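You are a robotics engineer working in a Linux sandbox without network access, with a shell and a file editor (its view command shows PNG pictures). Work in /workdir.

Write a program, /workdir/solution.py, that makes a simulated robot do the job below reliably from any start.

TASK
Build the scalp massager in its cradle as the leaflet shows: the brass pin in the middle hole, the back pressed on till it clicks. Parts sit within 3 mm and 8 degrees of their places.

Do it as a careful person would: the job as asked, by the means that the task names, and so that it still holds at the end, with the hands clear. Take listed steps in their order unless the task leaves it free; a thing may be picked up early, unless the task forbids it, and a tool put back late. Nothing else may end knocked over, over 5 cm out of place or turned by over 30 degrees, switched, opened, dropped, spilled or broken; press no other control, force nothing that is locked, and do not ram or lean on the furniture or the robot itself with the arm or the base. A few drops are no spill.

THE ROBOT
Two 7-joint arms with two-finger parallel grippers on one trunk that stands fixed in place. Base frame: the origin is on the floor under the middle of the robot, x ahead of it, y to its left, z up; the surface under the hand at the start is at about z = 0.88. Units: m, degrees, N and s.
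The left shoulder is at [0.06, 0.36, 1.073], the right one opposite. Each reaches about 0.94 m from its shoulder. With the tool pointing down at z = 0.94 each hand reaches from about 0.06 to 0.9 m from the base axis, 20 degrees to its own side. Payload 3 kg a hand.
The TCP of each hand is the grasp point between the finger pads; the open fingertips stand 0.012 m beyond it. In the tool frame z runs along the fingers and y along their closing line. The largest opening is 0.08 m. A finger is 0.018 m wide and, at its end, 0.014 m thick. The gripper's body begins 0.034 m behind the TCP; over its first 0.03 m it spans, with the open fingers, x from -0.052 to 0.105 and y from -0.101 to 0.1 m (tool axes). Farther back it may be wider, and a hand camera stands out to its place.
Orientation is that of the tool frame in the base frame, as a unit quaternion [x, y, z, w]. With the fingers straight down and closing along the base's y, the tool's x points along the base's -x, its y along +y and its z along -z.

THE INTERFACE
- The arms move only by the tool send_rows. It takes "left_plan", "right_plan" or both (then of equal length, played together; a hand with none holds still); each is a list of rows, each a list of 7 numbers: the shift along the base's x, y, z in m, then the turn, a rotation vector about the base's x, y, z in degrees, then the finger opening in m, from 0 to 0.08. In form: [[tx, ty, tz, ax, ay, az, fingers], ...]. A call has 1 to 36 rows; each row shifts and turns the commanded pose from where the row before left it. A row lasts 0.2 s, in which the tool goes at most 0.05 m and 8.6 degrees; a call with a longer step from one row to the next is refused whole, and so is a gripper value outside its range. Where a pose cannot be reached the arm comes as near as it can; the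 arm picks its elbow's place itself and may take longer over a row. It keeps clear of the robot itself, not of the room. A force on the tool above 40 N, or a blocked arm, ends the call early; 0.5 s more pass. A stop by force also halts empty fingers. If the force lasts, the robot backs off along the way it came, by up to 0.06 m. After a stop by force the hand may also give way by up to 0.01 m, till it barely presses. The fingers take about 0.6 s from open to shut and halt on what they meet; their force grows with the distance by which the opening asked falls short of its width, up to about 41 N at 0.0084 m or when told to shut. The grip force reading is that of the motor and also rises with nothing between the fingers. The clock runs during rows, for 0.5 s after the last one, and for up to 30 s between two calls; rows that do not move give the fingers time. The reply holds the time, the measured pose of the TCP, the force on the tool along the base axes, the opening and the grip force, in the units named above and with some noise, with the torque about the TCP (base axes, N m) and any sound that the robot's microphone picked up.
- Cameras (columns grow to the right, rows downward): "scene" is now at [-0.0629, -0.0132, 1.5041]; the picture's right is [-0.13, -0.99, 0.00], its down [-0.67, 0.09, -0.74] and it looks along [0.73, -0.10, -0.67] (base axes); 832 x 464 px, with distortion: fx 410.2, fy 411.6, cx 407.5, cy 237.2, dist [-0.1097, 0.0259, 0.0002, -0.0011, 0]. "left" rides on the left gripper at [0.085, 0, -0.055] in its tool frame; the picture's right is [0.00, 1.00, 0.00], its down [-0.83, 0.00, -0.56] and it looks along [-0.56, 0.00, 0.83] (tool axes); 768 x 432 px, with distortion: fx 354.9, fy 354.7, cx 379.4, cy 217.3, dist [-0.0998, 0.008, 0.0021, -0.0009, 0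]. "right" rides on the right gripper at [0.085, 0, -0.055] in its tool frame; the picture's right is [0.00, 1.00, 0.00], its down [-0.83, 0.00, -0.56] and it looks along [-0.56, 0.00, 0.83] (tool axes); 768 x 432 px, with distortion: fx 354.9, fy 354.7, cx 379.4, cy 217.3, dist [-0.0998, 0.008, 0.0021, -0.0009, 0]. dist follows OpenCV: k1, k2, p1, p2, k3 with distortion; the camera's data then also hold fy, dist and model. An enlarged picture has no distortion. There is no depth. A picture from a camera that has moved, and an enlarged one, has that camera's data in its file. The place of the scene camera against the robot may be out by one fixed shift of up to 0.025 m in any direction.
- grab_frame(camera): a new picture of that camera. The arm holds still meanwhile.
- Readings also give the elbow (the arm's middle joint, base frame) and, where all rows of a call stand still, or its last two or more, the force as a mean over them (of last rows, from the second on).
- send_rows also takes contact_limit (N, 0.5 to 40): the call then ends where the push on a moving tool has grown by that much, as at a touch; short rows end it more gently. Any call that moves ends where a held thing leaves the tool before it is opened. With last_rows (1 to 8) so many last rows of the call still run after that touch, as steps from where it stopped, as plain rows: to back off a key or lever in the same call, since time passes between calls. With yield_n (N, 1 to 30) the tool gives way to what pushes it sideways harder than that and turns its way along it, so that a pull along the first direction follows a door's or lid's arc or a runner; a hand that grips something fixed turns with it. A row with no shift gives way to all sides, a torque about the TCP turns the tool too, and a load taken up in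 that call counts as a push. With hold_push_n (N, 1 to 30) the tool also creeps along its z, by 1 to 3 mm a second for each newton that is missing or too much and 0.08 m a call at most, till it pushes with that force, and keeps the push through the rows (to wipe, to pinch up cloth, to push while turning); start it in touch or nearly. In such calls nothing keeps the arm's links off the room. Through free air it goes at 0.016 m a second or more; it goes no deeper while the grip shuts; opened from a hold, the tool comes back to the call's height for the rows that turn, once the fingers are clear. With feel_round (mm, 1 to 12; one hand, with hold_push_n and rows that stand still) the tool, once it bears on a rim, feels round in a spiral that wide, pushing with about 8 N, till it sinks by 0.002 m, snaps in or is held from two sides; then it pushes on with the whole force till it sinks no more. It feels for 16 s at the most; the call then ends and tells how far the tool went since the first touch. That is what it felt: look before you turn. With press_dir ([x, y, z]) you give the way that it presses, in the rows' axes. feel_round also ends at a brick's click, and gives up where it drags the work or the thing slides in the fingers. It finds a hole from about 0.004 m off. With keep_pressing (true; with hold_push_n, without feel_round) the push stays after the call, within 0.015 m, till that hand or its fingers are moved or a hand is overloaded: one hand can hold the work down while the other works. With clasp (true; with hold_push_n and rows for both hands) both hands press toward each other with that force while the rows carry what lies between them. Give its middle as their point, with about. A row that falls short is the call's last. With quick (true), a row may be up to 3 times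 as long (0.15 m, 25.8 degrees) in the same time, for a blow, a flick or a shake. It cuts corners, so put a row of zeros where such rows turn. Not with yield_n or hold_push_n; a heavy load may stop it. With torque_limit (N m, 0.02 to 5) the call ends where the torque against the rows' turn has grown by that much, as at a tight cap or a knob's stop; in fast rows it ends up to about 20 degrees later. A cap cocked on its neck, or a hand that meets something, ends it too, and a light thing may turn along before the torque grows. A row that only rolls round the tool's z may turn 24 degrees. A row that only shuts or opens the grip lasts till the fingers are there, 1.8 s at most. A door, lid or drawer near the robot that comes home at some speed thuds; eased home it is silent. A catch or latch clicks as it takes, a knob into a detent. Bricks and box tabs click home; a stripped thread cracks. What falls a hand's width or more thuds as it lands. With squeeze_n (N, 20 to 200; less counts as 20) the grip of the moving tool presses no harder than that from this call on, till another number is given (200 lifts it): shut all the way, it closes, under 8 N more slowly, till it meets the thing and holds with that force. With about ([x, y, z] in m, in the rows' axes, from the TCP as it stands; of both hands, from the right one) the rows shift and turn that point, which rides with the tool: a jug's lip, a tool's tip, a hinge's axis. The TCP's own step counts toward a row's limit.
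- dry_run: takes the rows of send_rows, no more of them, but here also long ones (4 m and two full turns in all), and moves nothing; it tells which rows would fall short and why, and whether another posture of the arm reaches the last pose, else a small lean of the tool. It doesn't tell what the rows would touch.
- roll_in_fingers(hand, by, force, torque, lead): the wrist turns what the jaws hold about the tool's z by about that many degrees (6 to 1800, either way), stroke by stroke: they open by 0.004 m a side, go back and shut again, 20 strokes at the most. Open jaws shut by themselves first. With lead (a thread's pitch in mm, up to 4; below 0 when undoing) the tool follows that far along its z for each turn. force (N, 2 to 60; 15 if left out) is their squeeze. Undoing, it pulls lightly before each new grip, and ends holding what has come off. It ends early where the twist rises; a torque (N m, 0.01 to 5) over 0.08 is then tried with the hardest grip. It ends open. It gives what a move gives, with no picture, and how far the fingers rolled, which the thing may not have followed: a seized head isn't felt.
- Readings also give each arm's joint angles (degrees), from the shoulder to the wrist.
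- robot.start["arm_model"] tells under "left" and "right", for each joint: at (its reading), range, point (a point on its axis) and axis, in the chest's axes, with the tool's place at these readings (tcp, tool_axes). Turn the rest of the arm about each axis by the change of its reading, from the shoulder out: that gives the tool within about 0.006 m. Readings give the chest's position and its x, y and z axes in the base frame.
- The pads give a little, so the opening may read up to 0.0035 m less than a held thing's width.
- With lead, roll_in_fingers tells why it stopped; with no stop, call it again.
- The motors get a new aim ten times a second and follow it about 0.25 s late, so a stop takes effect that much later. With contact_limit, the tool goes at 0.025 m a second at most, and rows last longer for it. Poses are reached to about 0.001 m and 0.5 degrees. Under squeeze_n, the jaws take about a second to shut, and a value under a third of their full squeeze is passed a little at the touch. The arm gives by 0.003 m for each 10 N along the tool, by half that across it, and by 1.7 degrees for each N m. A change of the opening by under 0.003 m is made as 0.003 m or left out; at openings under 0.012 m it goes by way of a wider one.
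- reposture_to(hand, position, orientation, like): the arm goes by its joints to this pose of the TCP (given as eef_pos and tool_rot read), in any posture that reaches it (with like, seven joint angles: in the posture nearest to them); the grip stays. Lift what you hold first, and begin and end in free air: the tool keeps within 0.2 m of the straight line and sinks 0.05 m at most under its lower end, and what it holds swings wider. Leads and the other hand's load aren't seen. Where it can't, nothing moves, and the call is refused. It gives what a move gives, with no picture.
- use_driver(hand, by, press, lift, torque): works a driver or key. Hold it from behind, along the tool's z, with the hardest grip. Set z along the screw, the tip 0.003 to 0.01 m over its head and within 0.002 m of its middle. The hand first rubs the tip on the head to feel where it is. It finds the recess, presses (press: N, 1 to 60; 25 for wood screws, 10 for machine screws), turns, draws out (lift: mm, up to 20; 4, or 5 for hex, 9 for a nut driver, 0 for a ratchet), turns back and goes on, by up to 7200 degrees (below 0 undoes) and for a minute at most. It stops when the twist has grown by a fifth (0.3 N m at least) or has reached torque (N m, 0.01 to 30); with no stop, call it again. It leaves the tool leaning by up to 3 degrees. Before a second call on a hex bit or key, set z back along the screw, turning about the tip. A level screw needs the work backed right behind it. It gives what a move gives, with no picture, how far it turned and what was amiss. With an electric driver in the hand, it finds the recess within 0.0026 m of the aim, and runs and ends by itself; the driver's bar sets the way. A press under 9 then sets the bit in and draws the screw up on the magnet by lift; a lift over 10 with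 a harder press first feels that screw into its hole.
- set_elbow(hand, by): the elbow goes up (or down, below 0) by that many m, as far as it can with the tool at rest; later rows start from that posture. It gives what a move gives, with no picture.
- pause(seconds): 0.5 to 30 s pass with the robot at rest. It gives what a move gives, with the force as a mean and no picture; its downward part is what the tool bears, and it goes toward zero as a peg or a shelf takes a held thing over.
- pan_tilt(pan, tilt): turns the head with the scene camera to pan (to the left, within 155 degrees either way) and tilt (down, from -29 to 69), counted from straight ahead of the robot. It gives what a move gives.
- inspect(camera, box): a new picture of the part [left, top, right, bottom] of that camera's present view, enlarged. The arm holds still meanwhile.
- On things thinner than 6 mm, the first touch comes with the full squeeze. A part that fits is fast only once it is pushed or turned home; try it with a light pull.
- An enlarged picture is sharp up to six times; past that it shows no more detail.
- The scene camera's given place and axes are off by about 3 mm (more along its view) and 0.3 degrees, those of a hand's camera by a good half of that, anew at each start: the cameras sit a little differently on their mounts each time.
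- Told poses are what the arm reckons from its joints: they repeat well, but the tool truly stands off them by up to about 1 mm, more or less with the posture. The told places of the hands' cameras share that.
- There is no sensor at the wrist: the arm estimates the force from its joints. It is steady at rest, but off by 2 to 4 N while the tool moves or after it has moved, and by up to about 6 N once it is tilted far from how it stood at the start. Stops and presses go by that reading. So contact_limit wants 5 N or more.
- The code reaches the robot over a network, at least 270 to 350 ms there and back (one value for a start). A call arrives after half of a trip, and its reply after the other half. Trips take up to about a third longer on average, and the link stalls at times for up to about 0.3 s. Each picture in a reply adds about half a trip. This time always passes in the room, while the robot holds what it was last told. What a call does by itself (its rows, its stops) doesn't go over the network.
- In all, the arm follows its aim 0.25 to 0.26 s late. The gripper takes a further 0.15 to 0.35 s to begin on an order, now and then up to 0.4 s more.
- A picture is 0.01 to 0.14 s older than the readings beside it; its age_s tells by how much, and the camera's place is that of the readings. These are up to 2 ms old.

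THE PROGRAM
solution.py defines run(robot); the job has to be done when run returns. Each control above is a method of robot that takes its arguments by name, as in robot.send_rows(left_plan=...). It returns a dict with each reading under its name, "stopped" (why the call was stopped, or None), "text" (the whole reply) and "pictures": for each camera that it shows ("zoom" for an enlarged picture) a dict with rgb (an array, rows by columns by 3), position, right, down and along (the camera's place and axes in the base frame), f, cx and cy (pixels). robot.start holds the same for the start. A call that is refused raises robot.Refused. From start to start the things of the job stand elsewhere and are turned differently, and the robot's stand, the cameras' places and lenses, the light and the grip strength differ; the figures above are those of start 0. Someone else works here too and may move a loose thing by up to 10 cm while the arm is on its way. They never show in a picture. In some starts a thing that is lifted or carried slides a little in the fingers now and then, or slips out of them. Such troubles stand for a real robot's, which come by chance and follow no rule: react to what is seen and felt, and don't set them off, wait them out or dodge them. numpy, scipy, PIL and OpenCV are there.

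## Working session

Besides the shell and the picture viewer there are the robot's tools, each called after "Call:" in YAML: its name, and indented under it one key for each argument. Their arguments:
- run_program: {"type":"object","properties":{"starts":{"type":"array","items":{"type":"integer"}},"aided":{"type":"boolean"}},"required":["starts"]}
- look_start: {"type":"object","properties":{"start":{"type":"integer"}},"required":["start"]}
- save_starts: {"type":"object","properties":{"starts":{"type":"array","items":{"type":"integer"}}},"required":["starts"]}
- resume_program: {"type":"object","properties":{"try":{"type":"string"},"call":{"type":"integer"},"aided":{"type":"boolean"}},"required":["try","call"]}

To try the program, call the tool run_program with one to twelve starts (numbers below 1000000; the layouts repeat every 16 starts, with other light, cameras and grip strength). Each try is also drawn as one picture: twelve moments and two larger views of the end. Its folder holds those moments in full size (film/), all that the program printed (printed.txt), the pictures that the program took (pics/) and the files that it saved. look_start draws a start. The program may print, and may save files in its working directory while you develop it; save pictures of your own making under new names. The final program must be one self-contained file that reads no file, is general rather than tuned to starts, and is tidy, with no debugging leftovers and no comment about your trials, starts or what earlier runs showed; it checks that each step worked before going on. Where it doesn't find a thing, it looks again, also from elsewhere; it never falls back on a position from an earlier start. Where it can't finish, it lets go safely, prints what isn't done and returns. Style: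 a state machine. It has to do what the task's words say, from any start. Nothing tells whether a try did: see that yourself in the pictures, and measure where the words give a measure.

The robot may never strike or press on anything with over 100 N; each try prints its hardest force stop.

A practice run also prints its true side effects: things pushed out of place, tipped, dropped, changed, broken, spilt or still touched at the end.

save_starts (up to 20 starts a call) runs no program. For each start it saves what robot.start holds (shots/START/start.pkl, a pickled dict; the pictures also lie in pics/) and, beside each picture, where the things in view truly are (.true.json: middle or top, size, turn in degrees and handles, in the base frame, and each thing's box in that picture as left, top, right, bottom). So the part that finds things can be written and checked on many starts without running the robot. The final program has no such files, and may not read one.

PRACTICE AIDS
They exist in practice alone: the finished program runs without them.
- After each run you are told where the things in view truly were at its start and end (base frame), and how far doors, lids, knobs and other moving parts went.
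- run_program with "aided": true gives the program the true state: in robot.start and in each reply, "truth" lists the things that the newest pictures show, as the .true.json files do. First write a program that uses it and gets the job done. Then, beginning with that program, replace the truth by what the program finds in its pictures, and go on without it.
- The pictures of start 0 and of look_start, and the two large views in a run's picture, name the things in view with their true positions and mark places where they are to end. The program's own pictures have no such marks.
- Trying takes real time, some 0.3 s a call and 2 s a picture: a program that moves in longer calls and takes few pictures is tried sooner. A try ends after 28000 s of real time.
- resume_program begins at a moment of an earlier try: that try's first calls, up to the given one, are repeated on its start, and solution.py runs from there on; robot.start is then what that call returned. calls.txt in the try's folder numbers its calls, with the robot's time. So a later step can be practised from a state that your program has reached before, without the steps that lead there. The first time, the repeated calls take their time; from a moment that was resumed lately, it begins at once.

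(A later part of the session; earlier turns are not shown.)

```bash
cd /workdir && cat dev/src/40_find.py
```

```text
# ---------------------------------------------------------------------------------- finding the board

def spot_board(view, middle, span, cell, headings):
    """The board's likeliest place near a middle, from the pattern of its stands and cradle; with a score."""
    template_span = BOARD_HALF.max() - 20 * MM
    across = np.arange(-template_span, template_span + cell / 2, cell)
    spots = np.stack(np.meshgrid(across, across, [0.0], indexing="ij"), -1)[:, :, 0]
    wide = np.arange(-span - template_span, span + template_span, cell)
    points = np.stack(np.meshgrid(wide, wide, [STAND.length], indexing="ij"), -1)[:, :, 0] + middle
    seen = view.shows(points)
    warmth = view.read(view.colours, points)[..., 0]
    warmth = np.where(seen, np.clip(warmth - np.median(warmth[seen]), -0.2, 0.4), 0).astype(np.float32)
    best = (-1.0, None)
    for heading in headings:
        board = Board(np.zeros(3), heading)
        template = np.zeros(spots.shape[:2], np.float32)
        for body, weight in [(board.cradle, 0.5), *((stand, 1.0) for stand in board.stands)]:
            template[np.linalg.norm(spots - body.foot, axis=-1) < body.shape.radius] = weight
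        inside = board.outside(spots) < -8 * MM
        template = (template - template[inside].mean()) * inside
        energy = cv2.matchTemplate(warmth ** 2, inside.astype(np.float32), cv2.TM_CCORR)
        scores = cv2.matchTemplate(warmth, template, cv2.TM_CCORR) / np.sqrt((energy + 1e-3 * inside.sum()) * (template ** 2).sum())
        at = np.unravel_index(scores.argmax(), scores.shape)
        if scores[at] > best[0]:
            best = scores[at], Board(middle + np.append(wide[list(at)] + template_span, 0), heading)
    return best


def calibrate(arm, views, board, board_spread):
    """Finds how the arm's camera sits on its mount and where the board stands. Returns the board."""
    rows, values = [], []
    for view in views:
        lever, R = np.cross(np.eye(3), board.middle - view.eye).T, view.tool.R
        shift, turn = np.split(register(view, board.landmarks, (), (7, 6, 5, 4, 3, 2, 2, 1.5, 1.5), leeway(5 * MM, 0.6)), 2)
        noise = leeway(0.5 * MM, 0.2)
        zero = np.zeros((3, 3))
        rows.append(np.block([[R, lever @ R, -np.eye(3), zero], [zero, R, zero, -np.eye(3)]]) / noise[:, None])
        values.append(np.append(shift + lever @ turn, turn) / noise)
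    spread = np.append(leeway(3 * MM, 0.2), board_spread)
    camera_shift, camera_turn, shift, turn = settle(list(zip(rows, values)), np.zeros(12), spread).reshape(4, 3)
    arm.camera_error = arm.camera_error + [camera_shift, camera_turn]
    for view in views:
        view.correct(shift + np.cross(turn, view.eye - board.middle), turn)
    return Board(board.middle + shift, board.heading + np.degrees(turn[2]))


def board_colour(view, board):
    points = board.place(*combinations(*np.linspace(-0.9, 0.9, 20) * BOARD_HALF[:, None]))
    return np.median(view.read(view.colours, points[view.shows(points)]), 0)


# ---------------------------------------------------------------------------------- finding the parts

SEARCH_CELL = 2.5 * MM
SEARCH_ROOM = np.array([(-300, 200), (-310, 310), (-10, 75)]) * MM
LOOSE_SHAPES = (BACK, DISC, BRASS, WOOD)
BORNE_OUT = 0.55
HIDDEN = -1.0


def support(body, views, others):
    """From 0 to 1, how well the views bear a body out by its edges and its colour."""
    hits, colours = [], []
    skin = body.skin(3 * MM)
    for view in views:
        hits.append(Outline(view, [body], others).hits())
        facing = skin[body.distance(skin + 2 * MM * unit(view.eye - skin)) > 1.2 * MM]
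        colours.append(view.read(view.likeness(body.shape), facing[view.shows(facing, [body, *others])]))
    hits, colours = np.concatenate(hits), np.concatenate(colours)
    if min(len(hits), len(colours)) < 12 or len(colours) < 0.04 * len(skin):
        return HIDDEN
    return hits.mean() * ramp(colours.mean(), 0.2, 0.6)


def thickest(points, radius):
    return points[cKDTree(points).query_ball_point(points, radius, return_length=True).argmax()]


def streak(points, pin, elevations):
    """The middle and the direction of a cloud's thickest streak of a pin's length, and which points lie in it."""
    middle = thickest(points, pin.radius)
    axes = direction(*combinations(np.arange(0, 360, 12), elevations))
    for _ in range(3):
        along = (points - middle) @ axes.T
        across = ((points - middle) ** 2).sum(1)[:, None] - along ** 2
        within = (np.abs(along) < 0.7 * pin.length) & (across < (5 * MM) ** 2)
        best = within.sum(0).argmax()
        axis, used, along = axes[best], within[:, best], along[within[:, best], best]
        middle = points[used].mean(0) + (np.percentile(along, (2, 98)).mean() - along.mean()) * axis
    return middle, axis, used


class Search:
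    """Finds parts as clouds of points that have the part's colour in the views that show them."""

    def __init__(self, views, board, head):
        self.views, self.board, self.head, self.known = views, board, head, [*board.landmarks, head]
        self.unexplained = [view.free & ~(view.cover(board.cradle) & ~view.cover(head, 0)) for view in views]
        images = [np.dstack([view.likeness(shape) * mask for shape in LOOSE_SHAPES])
                  for view, mask in zip(views, self.unexplained)]
        xs, ys, heights = (np.arange(low, high, SEARCH_CELL) for low, high in SEARCH_ROOM)
        layer = board.place(*combinations(xs, ys), 0.0)
        clouds = [[] for _ in LOOSE_SHAPES]
        for height in heights:
            points = layer + height * UP
            points = points[board.distance(points) > 0]
            votes = sum(view.read(image, points) for view, image in zip(views, images))
            for cloud, vote in zip(clouds, votes.T):
                cloud.append(points[vote > 1.3])
        self.clouds = {shape: np.vstack(cloud) for shape, cloud in zip(LOOSE_SHAPES, clouds)}

    def cloud(self, shape):
        points = self.clouds[shape]
        if shape is BACK:
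            offsets = points - self.head.top
            points = points[(np.linalg.norm(offsets[:, :2], axis=1) > CRADLE.radius) | (offsets[:, 2] > 4 * MM)][::7]
        points = points[distance_to(self.known, points) > 2 * MM]
        shown = np.array([view.shows(points, self.known) & (view.read(mask, points) > 0)
                          for view, mask in zip(self.views, self.unexplained)])
        alike = np.array([view.read(view.likeness(shape), points) for view in self.views]) * shown
        return points[(alike.sum(0) > 1.3) & (alike.sum(0) > 0.62 * shown.sum(0))]

    def guesses(self, shape, points):
        """Ways in which a part may lie in the thickest bit of a cloud, and the points that they use."""
        if shape not in PINS:
            middle = thickest(points, 30 * MM)
            for _ in range(4):
                used = np.linalg.norm((points - middle)[:, :2], axis=1) < shape.radius + 3 * MM
                middle = points[used].mean(0)
            heights = self.board.ground(middle), middle[2] - shape.length / 4
            return [Body(shape, [*middle[:2], height]) for height in heights], used
        middle, axis, used = streak(points, shape, (0, 20, 45, 70, 88))
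        ways = [(middle, axis)]
        if axis[2] > 0.3:
            ways.append((np.append(middle[:2], self.board.ground(middle) + shape.length / 2), UP))
            low = points[(points[:, 2] < self.board.ground(points) + 11 * MM)
                         & (np.linalg.norm((points - middle)[:, :2], axis=1) < 0.7 * shape.length)]
            ways += [streak(low, shape, (0,))[:2]] if len(low) >= 10 else []
        return [Body(shape, at - sign * way * shape.length / 2, sign * way) for at, way in ways for sign in (1, -1)], used

    def refine(self, guess, spread, roughly):
        """The guess fitted to the views, after its support. A pin cannot stand on its tip with nothing to lean on."""
        if roughly:
            reach = 4 if guess.shape in PINS else 8
            guess = fit(guess, self.views, self.known, np.linspace(reach, 2.5, reach), spread, by_colour=True)
        body = fit(guess, self.views, self.known, (2.5, 2, 1.5, 1.5), spread)
        props = [thing for thing in self.known if thing is not self.board]
        if body.shape in PINS and body.axis[2] > 0.5 and distance_to(props, body.skin()).min() > 2.5 * MM:
            return 0.0, body
        return support(body, self.views, self.known), body

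    def accept(self, body):
        self.known.append(body)
        if body.shape in PINS:
            self.unexplained = [mask & ~view.cover(body) for view, mask in zip(self.views, self.unexplained)]

    def find(self, shape, count, usual=()):
        """Up to so many parts of a shape. Where the cloud lies at one of the usual places, that is tried first."""
        first = len(self.known)
        points = self.cloud(shape)
        for guess in usual:
            if (guess.distance(points) < 1 * MM).sum() >= 12 and len(self.known) < first + count:
                score, body = self.refine(guess, leeway(1.5 * MM, 1.5), roughly=False)
                LOG(shape.name, 'usual', round(score, 2))
                if score > BORNE_OUT:
                    self.accept(body)
        tried = np.zeros((1, 3))
        for _ in range(count + 4):
            points = self.cloud(shape)
            points = points[cKDTree(tried).query(points)[0] > SEARCH_CELL]
            if len(self.known) == first + count or len(points) < 20:
                break
            guesses, used = self.guesses(shape, points)
            results = [self.refine(guess, leeway(10 * MM, 20), roughly=True) for guess in guesses]
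            if shape in PINS:
                results += [self.refine(body.moved(slide * body.axis), leeway(4 * MM, 8), roughly=False)
                            for score, body in results if 0.3 < score < 0.75 for slide in (-3 * MM, 3 * MM)]
            score, body = max(results, key=lambda result: result[0])
            LOG(shape.name, int(used.sum()), [round(float(r[0]), 2) for r in results])
            tried = np.vstack([tried, points[used]])
            if score > BORNE_OUT:
                self.accept(body)
        return self.known[first:]


def hole_places(head, heading):
    """The mouths of the holes in the head's floor: the middle one, then the ring."""
    ring = direction(heading + np.arange(0, 360, 60)) @ turn_onto(UP, head.axis).T
    return head.at(HEAD_FLOOR) + HOLE_CIRCLE * np.vstack([np.zeros(3), ring])


def hole_heading(head, views, headings):
    """The heading of the ring of holes, from the dark holes and the pale heads of the pins in them."""
    holes = np.array([hole_places(head, heading)[1:] for heading in headings])[:, :, None]
    circle = direction(np.arange(0, 360, 20))
    contrasts = []
    for height, inner, outer in ((-1.2 * MM, 3.4 * MM, 7.0 * MM), (PIN_HEAD, 5.2 * MM, 8.5 * MM)):
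        sums = np.zeros((2, 2, len(headings), 6))
        for view in views:
            floor = np.median(view.read(view.colours, holes + 9 * MM * circle)[..., 2])
            image = view.likeness(WOOD) if height > 0 else ramp(view.colours[..., 2], floor - 0.1, floor - 0.7)
            for total, radius in zip(sums, (inner, outer)):
                points = holes + height * head.axis + radius * circle
                shown = view.shows(points + 1.5 * MM * head.axis, [head])
                total += [(view.read(image.astype(np.float32), points) * shown).sum(-1), shown.sum(-1)]
        means = sums[:, 0] / (sums[:, 1] + 3)
        contrasts.append(means[0] - means[1])
    score = ndimage.gaussian_filter1d(np.max(contrasts, 0).sum(1), 2.0, mode="nearest")
    return headings[score.argmax()]


class Clutter:
    """Whatever else is on the counter, as an outline seen from above that is taken to reach up to a height."""
    CELL = 2.5 * MM
    HALF = np.array([330, 440]) * MM

    def __init__(self, views, board, parts):
        self.board, self.height = board, board.counter + 24 * MM
        xs, ys = (np.arange(-half, half, self.CELL) for half in self.HALF)
        points = board.place(xs[:, None], ys, 0.0)
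        beyond = board.outside(points)
        seen, bare = np.zeros((2, *beyond.shape), bool)
        for view in views:
            shown, colours = view.shows(points), view.read(view.colours, points)
            beside = shown & (beyond > 10 * MM) & (beyond < 30 * MM)
            if beside.sum() > 300:
                warm, green, bright = np.moveaxis(colours - np.median(colours[beside], 0), -1, 0)
                bare |= shown & (np.abs(warm) < 0.2) & (np.abs(green) < 0.12) & (bright < 0.55)
                seen |= shown
        taken = seen & ~bare & (beyond > 3 * MM)
        for part in parts:
            if part.shape not in PINS:
                taken &= np.linalg.norm((points - part.foot)[..., :2], axis=-1) > part.shape.radius + 5 * MM
        taken = ndimage.binary_opening(taken, np.ones((8, 8)))
        taken |= ndimage.binary_closing(taken, np.ones((15, 15))) & (beyond > 3 * MM)
        self.field = (ndimage.distance_transform_edt(~taken) - ndimage.distance_transform_edt(taken)) * self.CELL
        self.field -= np.sign(self.field) * self.CELL / 2

    def bounds(self):
        return self.board.middle - 1.0, np.append(self.board.middle[:2] + 1.0, self.height)

    def beside(self, points):
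        cells = np.rint((self.board.local(points)[..., :2] + self.HALF) / self.CELL).astype(int)
        return self.field[tuple(np.moveaxis(np.clip(cells, 0, np.array(self.field.shape) - 1), -1, 0))]

    def distance(self, points):
        return np.maximum(self.beside(points), points[..., 2] - self.height)


class Leaflet:
    """The room behind the board in which the leaflet leans back."""
    LEAN = np.radians(30)

    def __init__(self, board):
        self.foot = board.place(BOARD_HALF[0] + 15 * MM, 0.0, -BOARD_THICKNESS)
        self.normal = board.R @ [-np.cos(self.LEAN), 0.0, np.sin(self.LEAN)]

    def bounds(self):
        return self.foot - [0.02, 0.4, 0.0], self.foot + [0.4, 0.4, 0.3]

    def distance(self, points):
        return np.maximum((points - self.foot) @ self.normal, self.foot[2] + 30 * MM - points[..., 2])


class Bench:
    """What is known of the board, the massager's head, the parts and the things around them."""
    GROUND_WEIGHT = 3.0

    def __init__(self, board, clutter, head, heading, parts):
        self.board, self.clutter, self.head, self.heading, self.parts = board, clutter, head, heading, parts
        self.leaflet = Leaflet(board)

    def with_part(self, part):
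        return Bench(self.board, self.clutter, self.head, self.heading, [*self.parts, part])

    def things(self, without=None):
        return [self.clutter, self.leaflet, *self.bodies(without)]

    def bodies(self, without=None):
        return [self.board.cradle, *self.board.stands, self.head, *(part for part in self.parts if part is not without)]

    @property
    def top(self):
        return max(body.bounds()[1][2] for body in self.bodies())

    def clearance(self, points, things):
        """The least gap of each set of points; a gap to the ground counts several times."""
        gaps = np.full(points.shape[:-1], Shape.BORDER)
        low = points[..., 2] < self.top + Shape.BORDER
        gaps[~low] = np.minimum(self.leaflet.distance(points[~low]), Shape.BORDER)
        near = points[low]
        over_ground = near[:, 2] - np.where(self.board.outside(near) < 1.5 * MM, self.board.height, self.board.counter)
        gaps[low] = np.minimum(distance_to(things, near), self.GROUND_WEIGHT * over_ground)
        return gaps.min(-1)

    def seats(self, shape):
        """A part of this shape at each of the places where it belongs."""
        holes, axis = hole_places(self.head, self.heading), self.head.axis
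        if shape in PINS:
            feet = (holes[:1] if shape is BRASS else holes[1:]) + (PIN_HEAD - shape.length) * axis
        else:
            feet = holes[:1] + (PIN_HEAD + (DISC_PLATE if shape is BACK else 0.0)) * axis
        return [Body(shape, foot, axis) for foot in feet]

    @staticmethod
    def sits(part, seat):
        return (part.shape is seat.shape and np.linalg.norm(part.top - seat.top) < 3 * MM
                and angle_between(part.axis, seat.axis) < (8 if part.shape in PINS else 4))

    def free_seats(self, shape):
        return [seat for seat in self.seats(shape) if not any(self.sits(part, seat) for part in self.parts)]

    def loose(self, shape=None):
        return [part for part in self.parts if shape in (None, part.shape)
                and not any(self.sits(part, seat) for seat in self.seats(part.shape))]

    def strays(self):
        """The loose parts that lie in or on the head."""
        return [part for part in self.loose() if part.middle[2] > self.head.foot[2] - 15 * MM
                and np.linalg.norm((part.middle - self.head.foot)[:2]) < HEAD.radius + 5 * MM]
```

```bash
cd /workdir && cat dev/src/50_plan.py
```

```text
# ---------------------------------------------------------------------------------- planning

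HOVER = 45 * MM
AMPLE = 4.5 * MM

Options = namedtuple("Options", "p R opening merit")
Move = namedtuple("Move", "pose opening clearance path joints")
Handle = namedtuple("Handle", "height width sideways depths tilts gaps")

PIN_HANDLE = Handle(-5, 14, (-5, 0, 5), (4.5, 8), np.arange(-50, 51, 6.25), (6, 11))
HANDLES = {BRASS: PIN_HANDLE, WOOD: PIN_HANDLE,
           DISC: Handle(-6, 11.6, (0,), (5, 8, 10), np.arange(-30, 31, 5), (12,)),
           BACK: Handle(-10, 36, (0,), (3,), np.arange(-30, 31, 5), (16,))}


def options_at(points, R, in_tool, opening, merit):
    """Poses that have the points at the given places in the tool's frame."""
    p = points - np.einsum("nij,nj->ni", R, np.stack(np.broadcast_arrays(*in_tool), -1) * np.ones((len(R), 1)))
    return Options(p, R, opening * np.ones(len(R)), merit * np.ones(len(R)))


def worth(clearance):
    """What a clearance counts for: the first two millimetres most, and nothing beyond what is ample."""
    return np.minimum(clearance, AMPLE) + np.minimum(clearance, 2 * MM)


def likeness_of_turns(many, one):
    """The cosine of the angle between each of many rotations and another."""
    return (np.einsum("nij,ij->n", many, one) - 1) / 2


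def alike(many, one, distance, degrees):
    """Which of many poses lie within a distance and an angle of another."""
    return ((np.linalg.norm(many.p - one.p, axis=1) < distance)
            & (likeness_of_turns(many.R, one.R) > np.cos(np.radians(degrees))))


def handle_grasps(part):
    """Grasps on a pin's head or a knob, from which the part can be set down upright."""
    handle = HANDLES[part.shape]
    heading, tilt, x, z, gap = combinations(np.arange(0, 360, 7.5), handle.tilts, handle.sideways, handle.depths, handle.gaps)
    R = turn_onto(UP, part.axis) @ attitude(heading + heading_of(part.axis), tilt)
    merit = -(0.08 * np.abs(x) + 0.15 * z + 0.012 * np.abs(tilt) + 2.0 * np.abs(R[:, 2, 1])) * MM
    return options_at(part.at(part.shape.length + handle.height * MM), R, (x * MM, 0.0, z * MM),
                      (handle.width + gap) * MM, merit)


def cross_grasps(pin):
    """Grasps across a pin, with the fingertips just past its axis or as far down as the surface under it allows."""
    length, steep = pin.shape.length / MM, abs(pin.axis[2]) > 0.8
    flip, skew, tilt, height, x, y, deep, gap = combinations(
        (0, 180), (0, 30, 60, 90, 120, 150) if steep else (0, -12, 12, -25, 25), (0, -12, 12, -24, 24, -36),
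        np.linspace(7, length - 3, 8), (0, -6, 6), (0, -1.5, 1.5), (0, 1), (5, 9))
    points, R = pin.at(height * MM), attitude(heading_of(pin.axis) + flip + skew, tilt)
    room = (points[:, 2] - pin.skin()[:, 2].min()) / MM - 1.5 - R[:, 2, 0] * x - 9 * np.abs(R[:, 2, 0])
    z = np.clip(12 + deep * room / R[:, 2, 2], 4.0, 10.2)
    on_head = height + 9 + np.abs(x) > length - 10
    width = np.where(on_head, 14, 9) + (0 if steep else 2 * (9 + np.abs(x)) * np.tan(np.radians(np.abs(skew))))
    merit = -(0.06 * np.abs(x) + 0.2 * np.abs(y) + 0.3 * (z - 6) + 0.06 * np.abs(skew) * (not steep)
              + 0.01 * np.abs(tilt) + 0.03 * np.abs(height - length + 8))
    return options_at(points, R, (x * MM, y * MM, z * MM), (width + gap) * MM, merit * MM)


def end_grasps(pin):
    """Grasps on the two ends of a lying pin."""
    length = pin.shape.length / MM
    flip, skew, tilt, x, y, gap = combinations((90, 270), (0, -5, 5, -10, 10, -15, 15), (0, -8, 8, -16, 16),
                                               np.arange(-6, 6.1, 1.5), (0, -1.5, 1.5), (6, 10))
    merit = -(2.2 + 0.1 * np.abs(x) + 0.2 * np.abs(y) + 0.06 * np.abs(skew) + 0.02 * np.abs(tilt))
    options = options_at(pin.middle, attitude(heading_of(pin.axis) + flip + skew, tilt), (x * MM, y * MM, 7.7 * MM),
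                         (length + gap) * MM, merit * MM)
    keep = (np.abs(x) + length / 2 * np.sin(np.radians(np.abs(skew))) < 9) & (abs(pin.axis[2]) < 0.3)
    return Options(*(field[keep] for field in options))


def carrying_grasps(part):
    """Grasps that serve to move a part to a roomier place."""
    if part.shape not in PINS:
        return handle_grasps(part)
    return Options(*(np.concatenate(pair) for pair in zip(cross_grasps(part), end_grasps(part))))


def as_gripped(part, pose):
    """The part in the tool's frame once the pads have centred it and squared it up."""
    held = part.into(pose)
    lengthwise = abs(held.axis[1]) > 0.8
    axis = unit(held.axis * ([0, 1, 0] if lengthwise else [1, 0, 1]))
    height = np.clip(([0, 0, 6 * MM] - held.foot) @ held.axis, 0, part.shape.length)
    height = part.shape.length / 2 if lengthwise else height
    return Body(part.shape, held.at(height) * [1, 0, 1] - height * axis, axis)


def grip_widths(held):
    """The least and the most that the fingers can read on a part that they hold."""
    if abs(held.axis[1]) > 0.8:
        return held.shape.length - 4 * MM, held.shape.length + 2 * MM
    width = HANDLES[held.shape].width * MM
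    return (5.5 * MM if held.shape in PINS else width - 3 * MM), width + 1.5 * MM


class Planner:
    """Chooses poses and routes for one arm."""

    def __init__(self, arm, bench):
        self.arm, self.kinematics, self.bench = arm, arm.kinematics, bench

    def within_reach(self, pose, spare=20 * MM):
        """The pose, drawn toward the shoulder as far as is needed."""
        inward = unit((self.kinematics.shoulder - pose.p) * [1, 1, 0])
        for _ in range(2):
            pose = Pose(pose.p + inward * max(spare - self.kinematics.spare_reach(*pose), 0.0), pose.R)
        return pose

    def route(self, joints, start, goal, held=None, then=()):
        """A path up, over all things and down to the goal, with the joints at its end; or None."""
        top = COUNTER_HEIGHT + 0.15 if self.bench is None else self.bench.top

        def aloft(pose):
            below = pose.p[2] - ROUGH_HAND.placed(*pose, 0.08)[:, 2].min()
            if held is not None:
                below = max(below, np.linalg.norm(held.skin(10 * MM), axis=1).max())
            return raised(pose, max(top + 18 * MM + below - pose.p[2], 0.0))

        first, last = self.within_reach(aloft(start)), self.within_reach(aloft(goal))
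        for windings in (0, -1, 1):
            across = [self.within_reach(pose) for pose in line(first, last, windings)]
            if self.bench and min(self.bench.leaflet.distance(ROUGH_HAND.placed(*pose, 0.08)).min() for pose in across) < 0:
                continue
            path = line(start, first) + across + line(last, goal)
            followed = self.kinematics.follow(joints, path + list(then))
            if followed is not None and self.stays_inside(followed[1]):
                return path, followed[0]
        return None

    def stays_inside(self, places):
        """Whether the elbow stays inward of the shoulder and the wrist over the counter; walls may stand beside."""
        outward = np.sign(self.kinematics.shoulder[1]) * (places[:, Kinematics.ELBOW, 1] - self.kinematics.shoulder[1])
        if outward.max() > max(outward[0] + 5 * MM, 40 * MM):
            return False
        if self.bench is None:
            return True
        x, y, _ = self.bench.board.local(places[:, Kinematics.WRIST]).T
        return not ((x > -BOARD_HALF[0] - 0.07) & (np.abs(y) > BOARD_HALF[1] + 0.15)).any()

    def ranked(self, options, things, least):
        """The options that the hand fits into with the least clearance or more, best first."""
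        spare = np.minimum(*(self.kinematics.spare_reach(options.p + lift * UP, options.R) for lift in (0.0, HOVER)))
        usable = np.flatnonzero((spare > 4 * MM) & (options.R[:, 2, 2] < -0.58))
        merit = options.merit + 0.04 * np.minimum(spare, 50 * MM)
        bound = np.full(len(merit), -1.0)
        for batch in np.array_split(usable, len(usable) // 500 + 1):
            points = ROUGH_HAND.placed(options.p[batch], options.R[batch], options.opening[batch])
            bound[batch] = self.bench.clearance(points, things)
            maybe_tall = (self.bench.clutter.beside(points) < 5 * MM) & (points[..., 2] < self.bench.board.counter + 0.1)
            merit[batch] -= 1.5 * MM * maybe_tall.any(-1)
        promise = worth(bound) + merit
        order = [i for i in np.argsort(-promise) if bound[i] >= least][:1200]
        waiting = []
        for batch in (order[first:first + 12] for first in range(0, len(order), 12)):
            while waiting and -waiting[0][0] > promise[batch[0]] - 0.3 * MM:
                yield heapq.heappop(waiting)[1:]
            points = FINE_HAND.placed(options.p[batch], options.R[batch], options.opening[batch])
            gaps = np.minimum(*(self.bench.clearance(points + lift * UP, things) for lift in (0.0, 12 * MM)))
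            for i, gap in zip(batch, gaps):
                if gap >= least:
                    heapq.heappush(waiting, (-worth(gap) - merit[i], i, gap))
        yield from (entry[1:] for entry in sorted(waiting))

    def moves(self, joints, start, options, things, least, held=None, tries=14):
        """The best options that the arm can get to in a sound posture; each path ends above its pose."""
        tried = []
        for i, gap in self.ranked(options, things, least):
            pose = Pose(options.p[i], options.R[i])
            if alike(Pose(options.p[tried], options.R[tried]), pose, 55 * MM, 14).any():
                continue
            tried.append(i)
            found = self.route(joints, start, raised(pose, HOVER), held, then=line(raised(pose, HOVER), pose))
            if found and self.is_sound(found[1]):
                yield Move(pose, options.opening[i], gap, *found)
            if len(tried) == tries:
                return

    def is_sound(self, joints):
        """Whether the wrist is well bent and high enough."""
        wrist = self.kinematics.forward(joints)[1][Kinematics.WRIST]
        return abs(joints[Kinematics.WRIST]) > np.radians(15) and wrist[2] > self.bench.board.counter + 0.13

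    def setting(self, joints, start, held, without=None):
        """The move that sets a held part into a free seat, or None. A part yet to be taken needs more room."""
        seats = self.bench.free_seats(held.shape)
        is_pin = held.shape in PINS
        seat, heading, depth = combinations(range(len(seats)), np.arange(0, 360, 10), (8, 5.5, 3) if is_pin else (0,))
        feet = np.array([each.foot for each in seats])[seat]
        if is_pin:
            feet = feet + np.outer(held.shape.length - PIN_HEAD - depth * MM, self.bench.head.axis)
        R = yaw(heading) @ turn_onto(TOOL_DOWN @ held.axis, UP) @ TOOL_DOWN
        options = options_at(feet, R, held.foot, (HANDLES[held.shape].width + 8) * MM,
                             (0.3 * depth + 0.2 * likeness_of_turns(R, start.R)) * MM)
        least = (1.2 if without is None else 2.2) * MM
        return next(self.moves(joints, start, options, self.bench.things(without), least, held), None)

    def laying(self, joints, start, held, without=None):
        """The move that lays a held part on the board, if possible so that it can be set in from there; or None."""
        moves = self.layings(joints, start, held, without)
        first = next(moves, None)
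        if first is None or without is not None:
            return first
        for move in itertools.chain([first], moves):
            laid = self.bench.board.lay(held.out_of(move.pose))
            after = Planner(self.arm, self.bench.with_part(laid))
            if after.grasp(move.joints, move.pose, laid, handle_grasps(laid), after.setting, 3.5 * MM):
                return move
        return first

    def layings(self, joints, start, held, without):
        """Moves that lay a held part on a roomy bit of the board, the most promising first."""
        bench, board = self.bench, self.bench.board
        things = bench.things(without)
        tilts = np.arange(-48, 41, 2.0)
        slopes = np.degrees(np.arcsin((attitude(0, tilts) @ held.axis)[:, 2]))
        tilt = tilts[(np.abs(slopes - (PIN_SLOPE if held.shape in PINS else 90)) + 0.05 * np.abs(tilts)).argmin()]
        opening = grip_widths(held)[1] + 6 * MM
        skin = held.skin(6 * MM)
        lowest = min((skin @ attitude(0, tilt).T)[:, 2].min() - 0.7 * MM,
                     ROUGH_HAND.placed(np.zeros(3), attitude(0, tilt), opening)[:, 2].min() - 1.2 * MM)
        x, y, heading = combinations(np.arange(-120, 61, 20) * MM, np.arange(-120, 121, 20) * MM, np.arange(0, 360, 22.5))
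        R = attitude(heading, tilt)
        p = board.place(x, y, -lowest)
        room = bench.clearance(skin @ np.swapaxes(R, 1, 2) + p[:, None] + 4 * MM * UP, things)
        room[board.outside(p + R @ held.middle) > -held.shape.length / 2 - 6 * MM] = -1.0
        merit = 0.3 * room - 0.004 * np.hypot(x + 0.08, y)
        if held.shape in PINS:
            again = attitude(np.degrees(np.arctan2(*(R @ held.axis).T[1::-1])), -45)
            head = p + R @ held.at(held.shape.length - PIN_HEAD / 2)
            points = ROUGH_HAND.placed(head + 6 * MM * UP, again, np.full(len(R), 0.03))
            merit += bench.clearance(points, things) + 3 * MM * np.array([self.suits(Pose(*pose)) for pose in zip(head, again)])
        keep = room > 6 * MM
        options = Options(p[keep], R[keep], np.full(keep.sum(), opening), merit[keep])
        return self.moves(joints, start, options, things, 2 * MM, held, tries=24)

    def suits(self, pose):
        """From 0 to 1, how well a pose that leans its fingers sideways suits the arm."""
        lean = unit(pose.R[:2, 2])
        outward = unit((pose.p - self.kinematics.shoulder)[:2])
        heading = attitude_angles(pose.R)[0] * np.sign(self.kinematics.shoulder[1])
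        return float(-0.3 < lean @ outward < 0.6 and heading < 30 and self.kinematics.spare_reach(*pose) > 30 * MM)

    def grasp(self, joints, start, part, options, then, least, failed=()):
        """The best grasp after which the move 'then' can be made, or None. Grasps like failed ones come last."""
        options.merit[:] += 0.1 * MM * likeness_of_turns(options.R, start.R)
        for pose in failed:
            options.merit[alike(options, pose, 8 * MM, 11)] -= 3 * MM
        for move in itertools.islice(self.moves(joints, start, options, self.bench.things(), least, tries=24), 6):
            if then(move.joints, move.pose, as_gripped(part, move.pose), part):
                return move
        return None
```

```bash
cd /workdir && cat dev/src/60_job.py; cat dev/probe.py
```

```text
# ---------------------------------------------------------------------------------- the job

STEPS = (BRASS, WOOD, DISC, BACK)
COUNTS = {BRASS: 1, WOOD: 6, DISC: 1, BACK: 1}

# The camera's place over the board in m, then the tool's heading and tilt; mirrored for the right arm.
SURVEY_VIEWS = [((-0.20, 0.03, 0.27), 0, 0), ((0.00, 0.24, 0.27), -90, -10), ((0.07, 0.08, 0.29), 180, -34),
                ((-0.02, -0.11, 0.29), 170, -34), ((-0.11, 0.08, 0.29), 180, -34)]
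MORE_VIEWS = [((-0.22, 0.20, 0.27), -150, -34), ((0.10, 0.22, 0.24), -120, -20), ((-0.21, -0.10, 0.28), -30, -25),
              ((0.00, 0.00, 0.22), -45, -30), ((-0.08, 0.14, 0.20), -45, -25)]


class Job:
    """The state machine. Each state is a method that returns the next state, or None at the end."""
    MOST_SETBACKS = 20
    MOST_SHIFTS = 20

    def __init__(self, robot):
        self.robot = robot
        readings = dict(robot.start)
        self.arms = {side: Arm(robot, side, readings) for side in ("left", "right")}
        self.arm = self.arms["left"]
        self.board = self.bench = None
        self.part = self.move = self.held = self.after_pick = None
        self.passed = set()
        self.clicked = False
        self.failed_grasps = []
        self.setbacks = self.shifts = self.vain_looks = 0
        self.in_doubt = False

    def run(self):
        state = self.find_board
        while state is not None:
            try:
                LOG('>', state.__name__)
                state = state()
            except (Setback, self.robot.Refused) as trouble:
                print(f"Setback: {trouble}")
                self.setbacks += 1
                self.in_doubt = True
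                if state in (self.finish, self.give_up):
                    return
                state = self.recover if self.setbacks <= self.MOST_SETBACKS else self.give_up

    # ------------------------------------------------------------------ helpers

    @property
    def planner(self):
        return Planner(self.arm, self.bench)

    def travel(self, arm, goal, held=None):
        planner = Planner(arm, self.bench)
        arm.raise_elbow()
        found = planner.route(arm.joints, arm.aim, planner.within_reach(goal), held)
        if found is not None:
            arm.go(found[0])
        return found is not None

    def park(self, arm):
        rest = Pose(arm.kinematics.shoulder + [0.30, 0.0, 0.13], attitude(0))
        if np.linalg.norm(arm.aim.p - rest.p) > 0.01 and not self.travel(arm, rest):
            self.unwind(arm)
        arm.set_fingers(0.08)

    def unwind(self, arm):
        """Takes the arm back to the pose and posture that it had at the start."""
        start = self.robot.start
        arm.go(line(arm.aim, Planner(arm, self.bench).within_reach(raised(arm.aim, max(1.1 - arm.aim.p[2], 0.0)))))
        arm.readings.update(self.robot.reposture_to(
            hand=arm.side, position=list(start[arm.side + "_eef_pos"]), orientation=list(start[arm.side + "_tool_rot"]),
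            like=list(start[arm.side + "_joint angles"])))
        arm.aim = arm.pose

    def take_views(self, places):
        arm, views = self.arm, []
        mirror = np.sign(arm.kinematics.shoulder[1])
        for (x, y, z), heading, tilt in places:
            R = attitude(self.board.heading + mirror * heading, tilt)
            if self.travel(arm, Pose(self.board.place(x, mirror * y, z) - R @ CAMERA_PLACE, R)):
                if arm.opening < 0.08:
                    arm.set_fingers(0.08)
                views.append(arm.picture())
        if len(views) < 3:
            self.unwind(arm)
            raise Setback("the hand could not get to the places to look from")
        return views

    def switch_to(self, arm):
        self.park(self.arm)
        self.arm = arm
        return self.survey

    @property
    def other_arm(self):
        return next(arm for arm in self.arms.values() if arm is not self.arm)

    def step(self):
        """The shape whose turn it is. A step that was checked and is now covered by a later part stays done."""
        bench = self.bench
        on_head = [part for part in bench.parts if part not in bench.loose() or part in bench.strays()]
        covers = max((STEPS.index(part.shape) for part in on_head if part.shape not in PINS), default=0)
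        for index, shape in enumerate(STEPS[:-1]):
            if bench.free_seats(shape) and not (index < covers and shape in self.passed):
                self.passed -= set(STEPS[index:])
                return shape
            self.passed.add(shape)
        return BACK

    def look_at_held(self):
        """The held part in the tool's frame, as the hand's camera sees it."""
        arm, held = self.arm, self.held
        if not arm.holds(held):
            raise Setback(f"the {held.shape.name} is no longer in the fingers")
        frame = held.out_of(arm.pose).skin(10 * MM)
        view = arm.picture(np.vstack([frame + 14 * MM * way for way in np.vstack([np.eye(3), -np.eye(3)])]))
        view.into_tool()
        others = [body.into(view.tool) for body in self.bench.bodies()]
        seen = fit(held, [view], others, (2.5, 2, 1.5, 1, 0.8), leeway(np.array([1.0, 0.7, 1.0]) * MM, (1.5, 4, 1.5)))
        score = support(seen, [view], others)
        LOG('held', round(score, 2), np.round((seen.foot - held.foot) / MM, 1), np.round((seen.top - held.top) / MM, 1))
        if score > 0.7:
            return seen
        results = [(score, seen)]
        grip = np.array([0.0, 0.0, 5 * MM])
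        for slide, degrees in itertools.product((0, -5 * MM, 5 * MM), (0, -12, 12, -25, 25, -40, 40)):
            turn = spin([0.0, np.radians(degrees), 0.0])
            guess = Body(held.shape, grip + turn @ (held.foot - grip) + slide * held.axis, turn @ held.axis)
            spread = leeway(np.array([4.0, 0.7, 4.0]) * MM, (2, 10, 2))
            guess = fit(guess, [view], others, (5, 4, 3, 2), spread, by_colour=True)
            guess = fit(guess, [view], others, (2, 1.5, 1, 0.8), spread)
            results.append((support(guess, [view], others) - 0.05, guess))
        score, seen = max(results, key=lambda result: result[0])
        LOG('held again', round(score, 2), np.round((seen.foot - held.foot) / MM, 1), np.round((seen.top - held.top) / MM, 1))
        return seen if score > 0.4 else None

    def look_at_head(self):
        """Looks into the head, finds it and its holes anew and checks the parts that should sit in it."""
        arm, bench = self.arm, self.bench
        now = attitude_angles(arm.aim.R)[0]
        for heading in (now, now - 60, now + 60, now + 180):
            R = attitude(heading, -14)
            eye = bench.head.at(HEAD_FLOOR + (0.04 if self.part.shape is BACK else 0.0)) - 0.17 * R @ CAMERA_LOOK
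            if self.travel(arm, Pose(eye - R @ CAMERA_PLACE, R), self.held):
                break
        else:
            raise Setback("the hand could not get above the head")
        if self.held is None:
            arm.set_fingers(0.08)
        view = arm.picture()
        inside = [part for part in bench.parts if part not in bench.loose()]
        carried = [] if self.held is None else [self.held.out_of(arm.pose)]
        shift = register(view, bench.board.landmarks, [bench.head, *bench.parts, *carried], (3, 2, 1.5, 1.5), leeway(1.5 * MM, 0.02))
        LOG('view shift', np.round(shift[:3] / MM, 1))
        bench.head = fit(bench.head, [view], [bench.board.cradle, *inside, *carried], (3, 2, 1.5, 1.2),
                         leeway(np.array([2.0, 2.0, 0.1]) * MM, 0.2))
        if all(part.shape in PINS for part in inside + carried):
            bench.heading = hole_heading(bench.head, [view], bench.heading + np.arange(-12, 12.1, 0.5))
        LOG('head', np.round(bench.board.local(bench.head.foot) / MM, 1), bench.heading)
        for part in inside:
            seat = min(bench.seats(part.shape), key=lambda seat: np.linalg.norm(seat.foot - part.foot))
            others = bench.bodies(without=part) + carried
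            seen = fit(seat, [view], others, (2, 1.5, 1.2), leeway(0.7 * MM, 1.0))
            score = support(seen, [view], others)
            LOG(' ', part.shape.name, round(score, 2), np.round((seen.top - seat.top) / MM, 1))
            if score != HIDDEN and (score < 0.45 or not bench.sits(seen, seat)):
                raise Setback(f"a {part.shape.name} does not show in its place")
            bench.parts[bench.parts.index(part)] = seat

    # ------------------------------------------------------------------ states

    def find_board(self):
        """Takes the hands out of the way and looks for the board with the head's camera."""
        middle = np.array([0.65, 0.0, COUNTER_HEIGHT + BOARD_THICKNESS])
        for arm in self.arms.values():
            self.park(arm)
        for head_pose in (None, (0, 45), (25, 45), (-25, 45), (0, 62), (0, 28)):
            if head_pose is not None:
                self.robot.pan_tilt(pan=head_pose[0], tilt=head_pose[1])
            view = View(self.robot.grab_frame(camera="scene")["pictures"]["scene"])
            score, board = spot_board(view, middle, 0.45, 4 * MM, range(-45, 46, 3))
            if score > 0.36:
                self.board = board
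                return self.survey
        print("The parts board is not in sight.")
        return self.give_up

    def survey(self):
        """Looks at the board from several sides and finds every part afresh."""
        arm, board = self.arm, self.board
        views = self.take_views(SURVEY_VIEWS + (MORE_VIEWS if self.in_doubt else []))
        if self.bench is None:
            score, board = max((spot_board(view, board.middle, 0.05, 2 * MM, board.heading + np.arange(-5, 6))
                                for view in views[2:]), key=lambda result: result[0])
            if score < 0.36:
                self.board = None
                raise Setback("the hand's camera does not show the board")
        sideways = 10 * MM if self.bench is None else 1.5 * MM
        self.board = board = calibrate(arm, views, board, leeway((sideways, sideways, 0.7 * MM), (1e-3, 1e-3, 3)))
        arm.board_colour = np.median([board_colour(view, board) for view in views], 0)
        head = fit(Body(HEAD, board.middle + HEAD_LIFT * UP), views, board.landmarks, (3, 2, 1.5, 1.5),
                   leeway(np.array([2.0, 2.0, 0.3]) * MM, 0.5))
        bench = Bench(board, None, head, hole_heading(head, views, np.arange(-5, 65, 0.5)), [])
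        search = Search(views, board, head)
        bench.parts += search.find(BACK, 1, bench.seats(BACK) if DISC in self.passed else ())
        bench.parts += search.find(DISC, 1, bench.seats(DISC))
        for shape in PINS:
            standing = [Body(shape, stand.foot) for stand in board.stands]
            in_holes = [Body(shape, seat.top - shape.length * seat.axis, seat.axis)
                        for seat in bench.seats(BRASS) + bench.seats(WOOD)]
            bench.parts += search.find(shape, COUNTS[shape], in_holes + standing)
        bench.clutter = Clutter(views, board, bench.parts)
        self.bench = bench
        LOG('board', np.round(board.middle / MM, 1), 'camera', np.round(arm.camera_error[0] / MM, 1), len(bench.parts))
        return self.choose

    def choose(self):
        """Picks the part to take next and the grasp for it."""
        bench, arm, shape = self.bench, self.arm, self.step()
        if shape is BACK and self.clicked:
            return self.finish
        strays = bench.strays()
        wanted = strays or bench.loose(shape) or [part for part in bench.parts if part.shape is shape is BACK]
        if not wanted:
            print(f"No {shape.name} is in sight; looking again.")
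            self.vain_looks += 1
            self.in_doubt = True
            if self.vain_looks > 3:
                return self.give_up
            return self.survey if self.vain_looks == 1 else self.switch_to(self.other_arm)
        arm.raise_elbow()
        wanted.sort(key=lambda part: (-round(part.axis[2]), np.linalg.norm(part.middle - bench.head.foot)))
        due = [part for part in wanted if part.shape is shape and len(strays) < 2]
        near = [part for part in bench.loose() if part not in wanted
                and min(np.linalg.norm(part.middle - each.middle) for each in wanted) < 0.07]
        for least, parts, purpose in [(1.8, due, self.set_in), (1.8, wanted, self.lay_down), (0.7, due, self.set_in),
                                      (0.7, wanted, self.lay_down), (1.5, near, self.lay_down),
                                      (-0.7, wanted, self.lay_down)]:
            if purpose == self.lay_down and self.shifts >= self.MOST_SHIFTS:
                continue
            for part, arm in itertools.product(parts, (self.arm, self.other_arm)):
                if arm is not self.arm and part.shape in PINS and least > 1:
                    continue
                planner = Planner(arm, bench)
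                then = planner.setting if purpose == self.set_in else planner.laying
                options = handle_grasps(part) if purpose == self.set_in else carrying_grasps(part)
                move = planner.grasp(arm.joints, arm.aim, part, options, then, least * MM, self.failed_grasps)
                if move is not None:
                    if arm is not self.arm:
                        return self.switch_to(arm)
                    self.part, self.move, self.after_pick, self.vain_looks = part, move, purpose, 0
                    LOG('take', part.shape.name, np.round(bench.board.local(part.middle) / MM), purpose.__name__,
                        np.round(attitude_angles(move.pose.R)), round(move.opening / MM), round(move.clearance / MM, 1),
                        np.round(np.degrees(move.joints)))
                    return self.pick
        print(f"The {wanted[0].shape.name} lies where neither hand can take it.")
        return self.give_up

    def pick(self):
        """Checks from just above that the part is still there, takes it and lifts it."""
        arm, bench, part, move = self.arm, self.bench, self.part, self.move
        arm.opening = move.opening
        arm.go(move.path)
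        view = arm.picture()
        others = bench.bodies(without=part)
        seen = fit(part, [view], others, (2.5, 2, 1.5, 1.2), leeway(np.array([1.5, 1.5, 0.2]) * MM, 1.0))
        score = support(seen, [view], others)
        shift = (seen.middle - part.middle) * [1, 1, 0] * (score != HIDDEN)
        LOG('hover', round(score, 2), np.round(shift / MM, 1), 'lag', np.round((arm.pose.p - arm.aim.p) / MM, 1))
        self.failed_grasps.append(move.pose)
        if score != HIDDEN and (score < 0.35 or np.linalg.norm(shift) > 3.5 * MM):
            raise Setback(f"the {part.shape.name} is not where it was seen")
        goal = Pose(move.pose.p + shift, move.pose.R)
        left = arm.lower(goal, 25 * MM)
        LOG('down', round(left / MM, 1), 'lag', np.round((arm.pose.p - goal.p) / MM, 1), np.round(arm.force, 1))
        if left > 2.0 * MM:
            raise Setback(f"the fingers met something above the {part.shape.name}")
        held = as_gripped(part.moved(shift), arm.pose)
        arm.set_fingers(0.0, squeeze_n=200 if part.shape is BACK else 30)
        LOG('width', arm.width)
        if not arm.holds(held):
            arm.set_fingers(move.opening)
            raise Setback(f"the fingers did not close on the {part.shape.name}")
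        self.held = held
        bench.parts.remove(part)
        if arm.lift(raised(goal, HOVER)) > 0 or not arm.holds(held):
            raise Setback(f"the {part.shape.name} did not come up")
        self.failed_grasps.pop()
        self.in_doubt = False
        return self.after_pick

    def hover_with_part(self, plan, must_see):
        """Carries the held part to just above where a plan puts it. Gives the move, fitted to how it is held."""
        arm = self.arm
        for _ in range(4):
            arm.raise_elbow()
            move = plan(arm.joints, arm.aim, self.held)
            if move is None:
                return None
            arm.go(move.path)
            planned, seen = self.held, self.look_at_held()
            if seen is None:
                return None if must_see else move
            self.held = seen
            if max(np.linalg.norm(seen.foot - planned.foot), np.linalg.norm(seen.top - planned.top)) < 3 * MM:
                target = planned.out_of(move.pose)
                R = turn_onto(move.pose.R @ seen.axis, target.axis) @ move.pose.R
                pose = Pose(target.foot - R @ seen.foot, R)
                arm.go(line(arm.aim, raised(pose, HOVER)))
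                return move._replace(pose=pose)
        return None

    def let_go(self, opening):
        arm = self.arm
        arm.set_fingers(opening)
        self.held = None
        arm.lift(raised(arm.aim, HOVER))

    def set_in(self):
        """Lowers the held part into its seat."""
        arm, bench, shape = self.arm, self.bench, self.held.shape
        for _ in range(3):
            move = self.hover_with_part(self.planner.setting, must_see=True)
            if move is None:
                break
            LOG('set', np.round(attitude_angles(move.pose.R)), round(move.clearance / MM, 1), np.round(np.degrees(arm.joints)),
                'lag', np.round((arm.pose.p - arm.aim.p) / MM, 1))
            goal = move.pose if shape in PINS else raised(move.pose, -0.5 * MM)
            left = arm.lower(goal, (12 if shape in PINS else 17) * MM)
            if not arm.holds(self.held):
                raise Setback(f"the {shape.name} is no longer in the fingers")
            placed = self.held.out_of(arm.pose)
            seat = min(bench.free_seats(shape), key=lambda seat: np.linalg.norm((seat.foot - placed.foot)[:2]))
            LOG('in', round(left / MM, 1), 'lag', np.round((arm.pose.p - goal.p) / MM, 1), np.round(arm.force, 1))
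            PROBE(self, placed, seat)
            sunk = (bench.head.at(HEAD_FLOOR) - placed.foot)[2] > 2.5 * MM
            if left < (4.0 if shape is BACK else 2.5) * MM or shape in PINS and sunk:
                self.part, self.move = seat, move
                return self.press if shape is BACK else self.release
            print(f"The {shape.name} met something {left / MM:.0f} mm short of its goal; looking again.")
            arm.lift(raised(move.pose, HOVER))
            self.look_at_head()
        return self.lay_down

    def release(self):
        """Lets the part go and checks that it sits in its place."""
        self.let_go(self.move.opening)
        self.bench.parts.append(self.part)
        self.look_at_head()
        last_pin = self.part.shape is WOOD and not self.bench.free_seats(WOOD)
        return self.survey if last_pin else self.choose

    def press(self):
        """Presses the back straight down, a little harder each time, till it clicks."""
        arm = self.arm
        arm.go([raised(arm.aim, 2 * MM)])
        arm.heard, unloaded = "", arm.force[2]
        for _ in range(20):
            stop = arm.send([raised(arm.aim, -k * 0.5 * MM) for k in (1, 2, 2, 2)])
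            LOG('press', np.round(arm.force, 1), round(arm.pose.p[2] / MM, 1), arm.heard, stop)
            self.clicked = "snap" in arm.heard or "click" in arm.heard
            if self.clicked or stop or arm.force[2] - unloaded > 33:
                break
        arm.go([arm.pose])
        if not self.clicked:
            self.let_go(self.move.opening)
            raise Setback("the back did not click")
        return self.release

    def lay_down(self):
        """Lays the held part on a roomy bit of the board, to take it afresh from there."""
        self.shifts += 1
        move = self.hover_with_part(self.planner.laying, must_see=False)
        if move is None:
            print(f"There is no room to lay the {self.held.shape.name} down.")
            return self.give_up
        left = self.arm.lower(move.pose, 8 * MM)
        LOG('laid', round(left / MM, 1), np.round(self.bench.board.local(move.pose.p) / MM), np.round(attitude_angles(move.pose.R)))
        self.let_go(move.opening)
        return self.survey

    def recover(self):
        """Gets the hand out of whatever it is in, and goes on from what is there."""
        arm = self.arm
        if self.held is not None and arm.width < 4 * MM:
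            self.held = None
        if self.board is None:
            return self.find_board
        if arm.aim.p[2] < self.board.height + 0.1:
            arm.lift(self.planner.within_reach(raised(arm.aim, HOVER), 3 * MM))
        return self.survey if self.held is None else self.lay_down

    def finish(self):
        print("The massager is built and its back has clicked home.")
        self.park(self.arm)
        return None

    def give_up(self):
        """Says what is left to do, sets down what the hand holds and takes the hand away."""
        first = STEPS.index(self.step()) if self.bench else 0
        print("Not done: " + ", ".join(shape.name for shape in STEPS[first:]) + ".")
        if self.held is not None:
            self.arm.creep(raised(self.arm.aim, self.board.counter - self.arm.aim.p[2]), 2 * MM, limit=6.0)
            self.let_go(self.arm.width + 8 * MM)
        self.park(self.arm)
        return None


def PROBE(job, placed, seat):
    pass


def run(robot):
    Job(robot).run()


_run = run
def run(robot):
    """development wrapper: logs go to a file, the truth is only compared with"""
    import pickle, traceback, time, builtins
    global LOG, PROBE
    np.set_printoptions(suppress=True, linewidth=200)
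    f=open('log.txt','w'); f2=open('detail.txt','w'); last={}
    def LOG(*w,level=1):
        if level==1: builtins.print(round(last.get('t',0),1),last.get('n',0),*w,file=f,flush=True)
        builtins.print(round(last.get('t',0),1),last.get('n',0),*w,file=f2,flush=True)
    class Tap:
        start=robot.start; Refused=robot.Refused
        def __getattr__(s,n):
            def g(**k):
                r=getattr(robot,n)(**k); last['n']=last.get('n',0)+1; last['t']=r.get('t',last.get('t',0))
                rows=k.get('left_plan') or k.get('right_plan') or []
                LOG('  CALL',n,len(rows),{a:b for a,b in k.items() if 'plan' not in a},' | '.join(l[:200] for l in r.get('text','').splitlines() if not l.startswith(('chest','head pan','right_' if 'left_plan' in k else 'left_' if 'right_plan' in k or k.get('hand')=='right' else 'right_','truth'))),level=2)
                if r.get('stopped') or r.get('heard'): LOG('   !!',(r.get('stopped') or '')[:75],r.get('heard'))
                if r.get('truth'): last['truth']=r['truth']
                return r
            return g
    tap=Tap()
    def PROBE(job,placed,seat):
        if 'truth' not in last: return
        tap.grab_frame(camera=job.arm.side); T=last['truth']
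        t=min([x for x in T if x['name'].endswith(placed.shape.name)],key=lambda x:np.linalg.norm(x['centre']-placed.middle),default=None)
        h=[x for x in T if x['name']=='massager head']
        if t and h: LOG('   TRUE part-est',np.round((t['centre']-placed.middle)/MM,1),'tilt',t['tilt'],'head-est',np.round((h[0]['centre']-job.bench.head.middle)/MM,1),h[0]['yaw'],'est part-seat',np.round((placed.foot-seat.foot)/MM,1))
    globals()['print']=lambda *a,**k: (builtins.print(*a,**k), None if k else LOG('PRINT',*a))
    choose=Job.choose
    def logged(self):
        a=self.arms
        try: pickle.dump(dict(board=(self.board.middle,self.board.heading),head=(self.bench.head.foot,self.bench.head.axis),heading=self.bench.heading,
                parts=[(p.shape.name,p.foot,p.axis) for p in self.bench.parts],clutter=self.bench.clutter.field.astype(np.float32),side=self.arm.side,
                readings={k:v for k,v in self.arm.readings.items() if k.startswith(('left','right'))},model=robot.start['arm_model'],chest=robot.start['chest position']),open('state%03d.pkl'%last.get('n',0),'wb'))
        except Exception as e: LOG('dump failed',e)
        t0=time.process_time(); r=choose(self); LOG('   cpu',round(time.process_time()-t0,1),level=2); return r
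    logged.__name__='choose'; Job.choose=logged
    try: _run(tap)
    except Exception:
        LOG(traceback.format_exc()); raise
```

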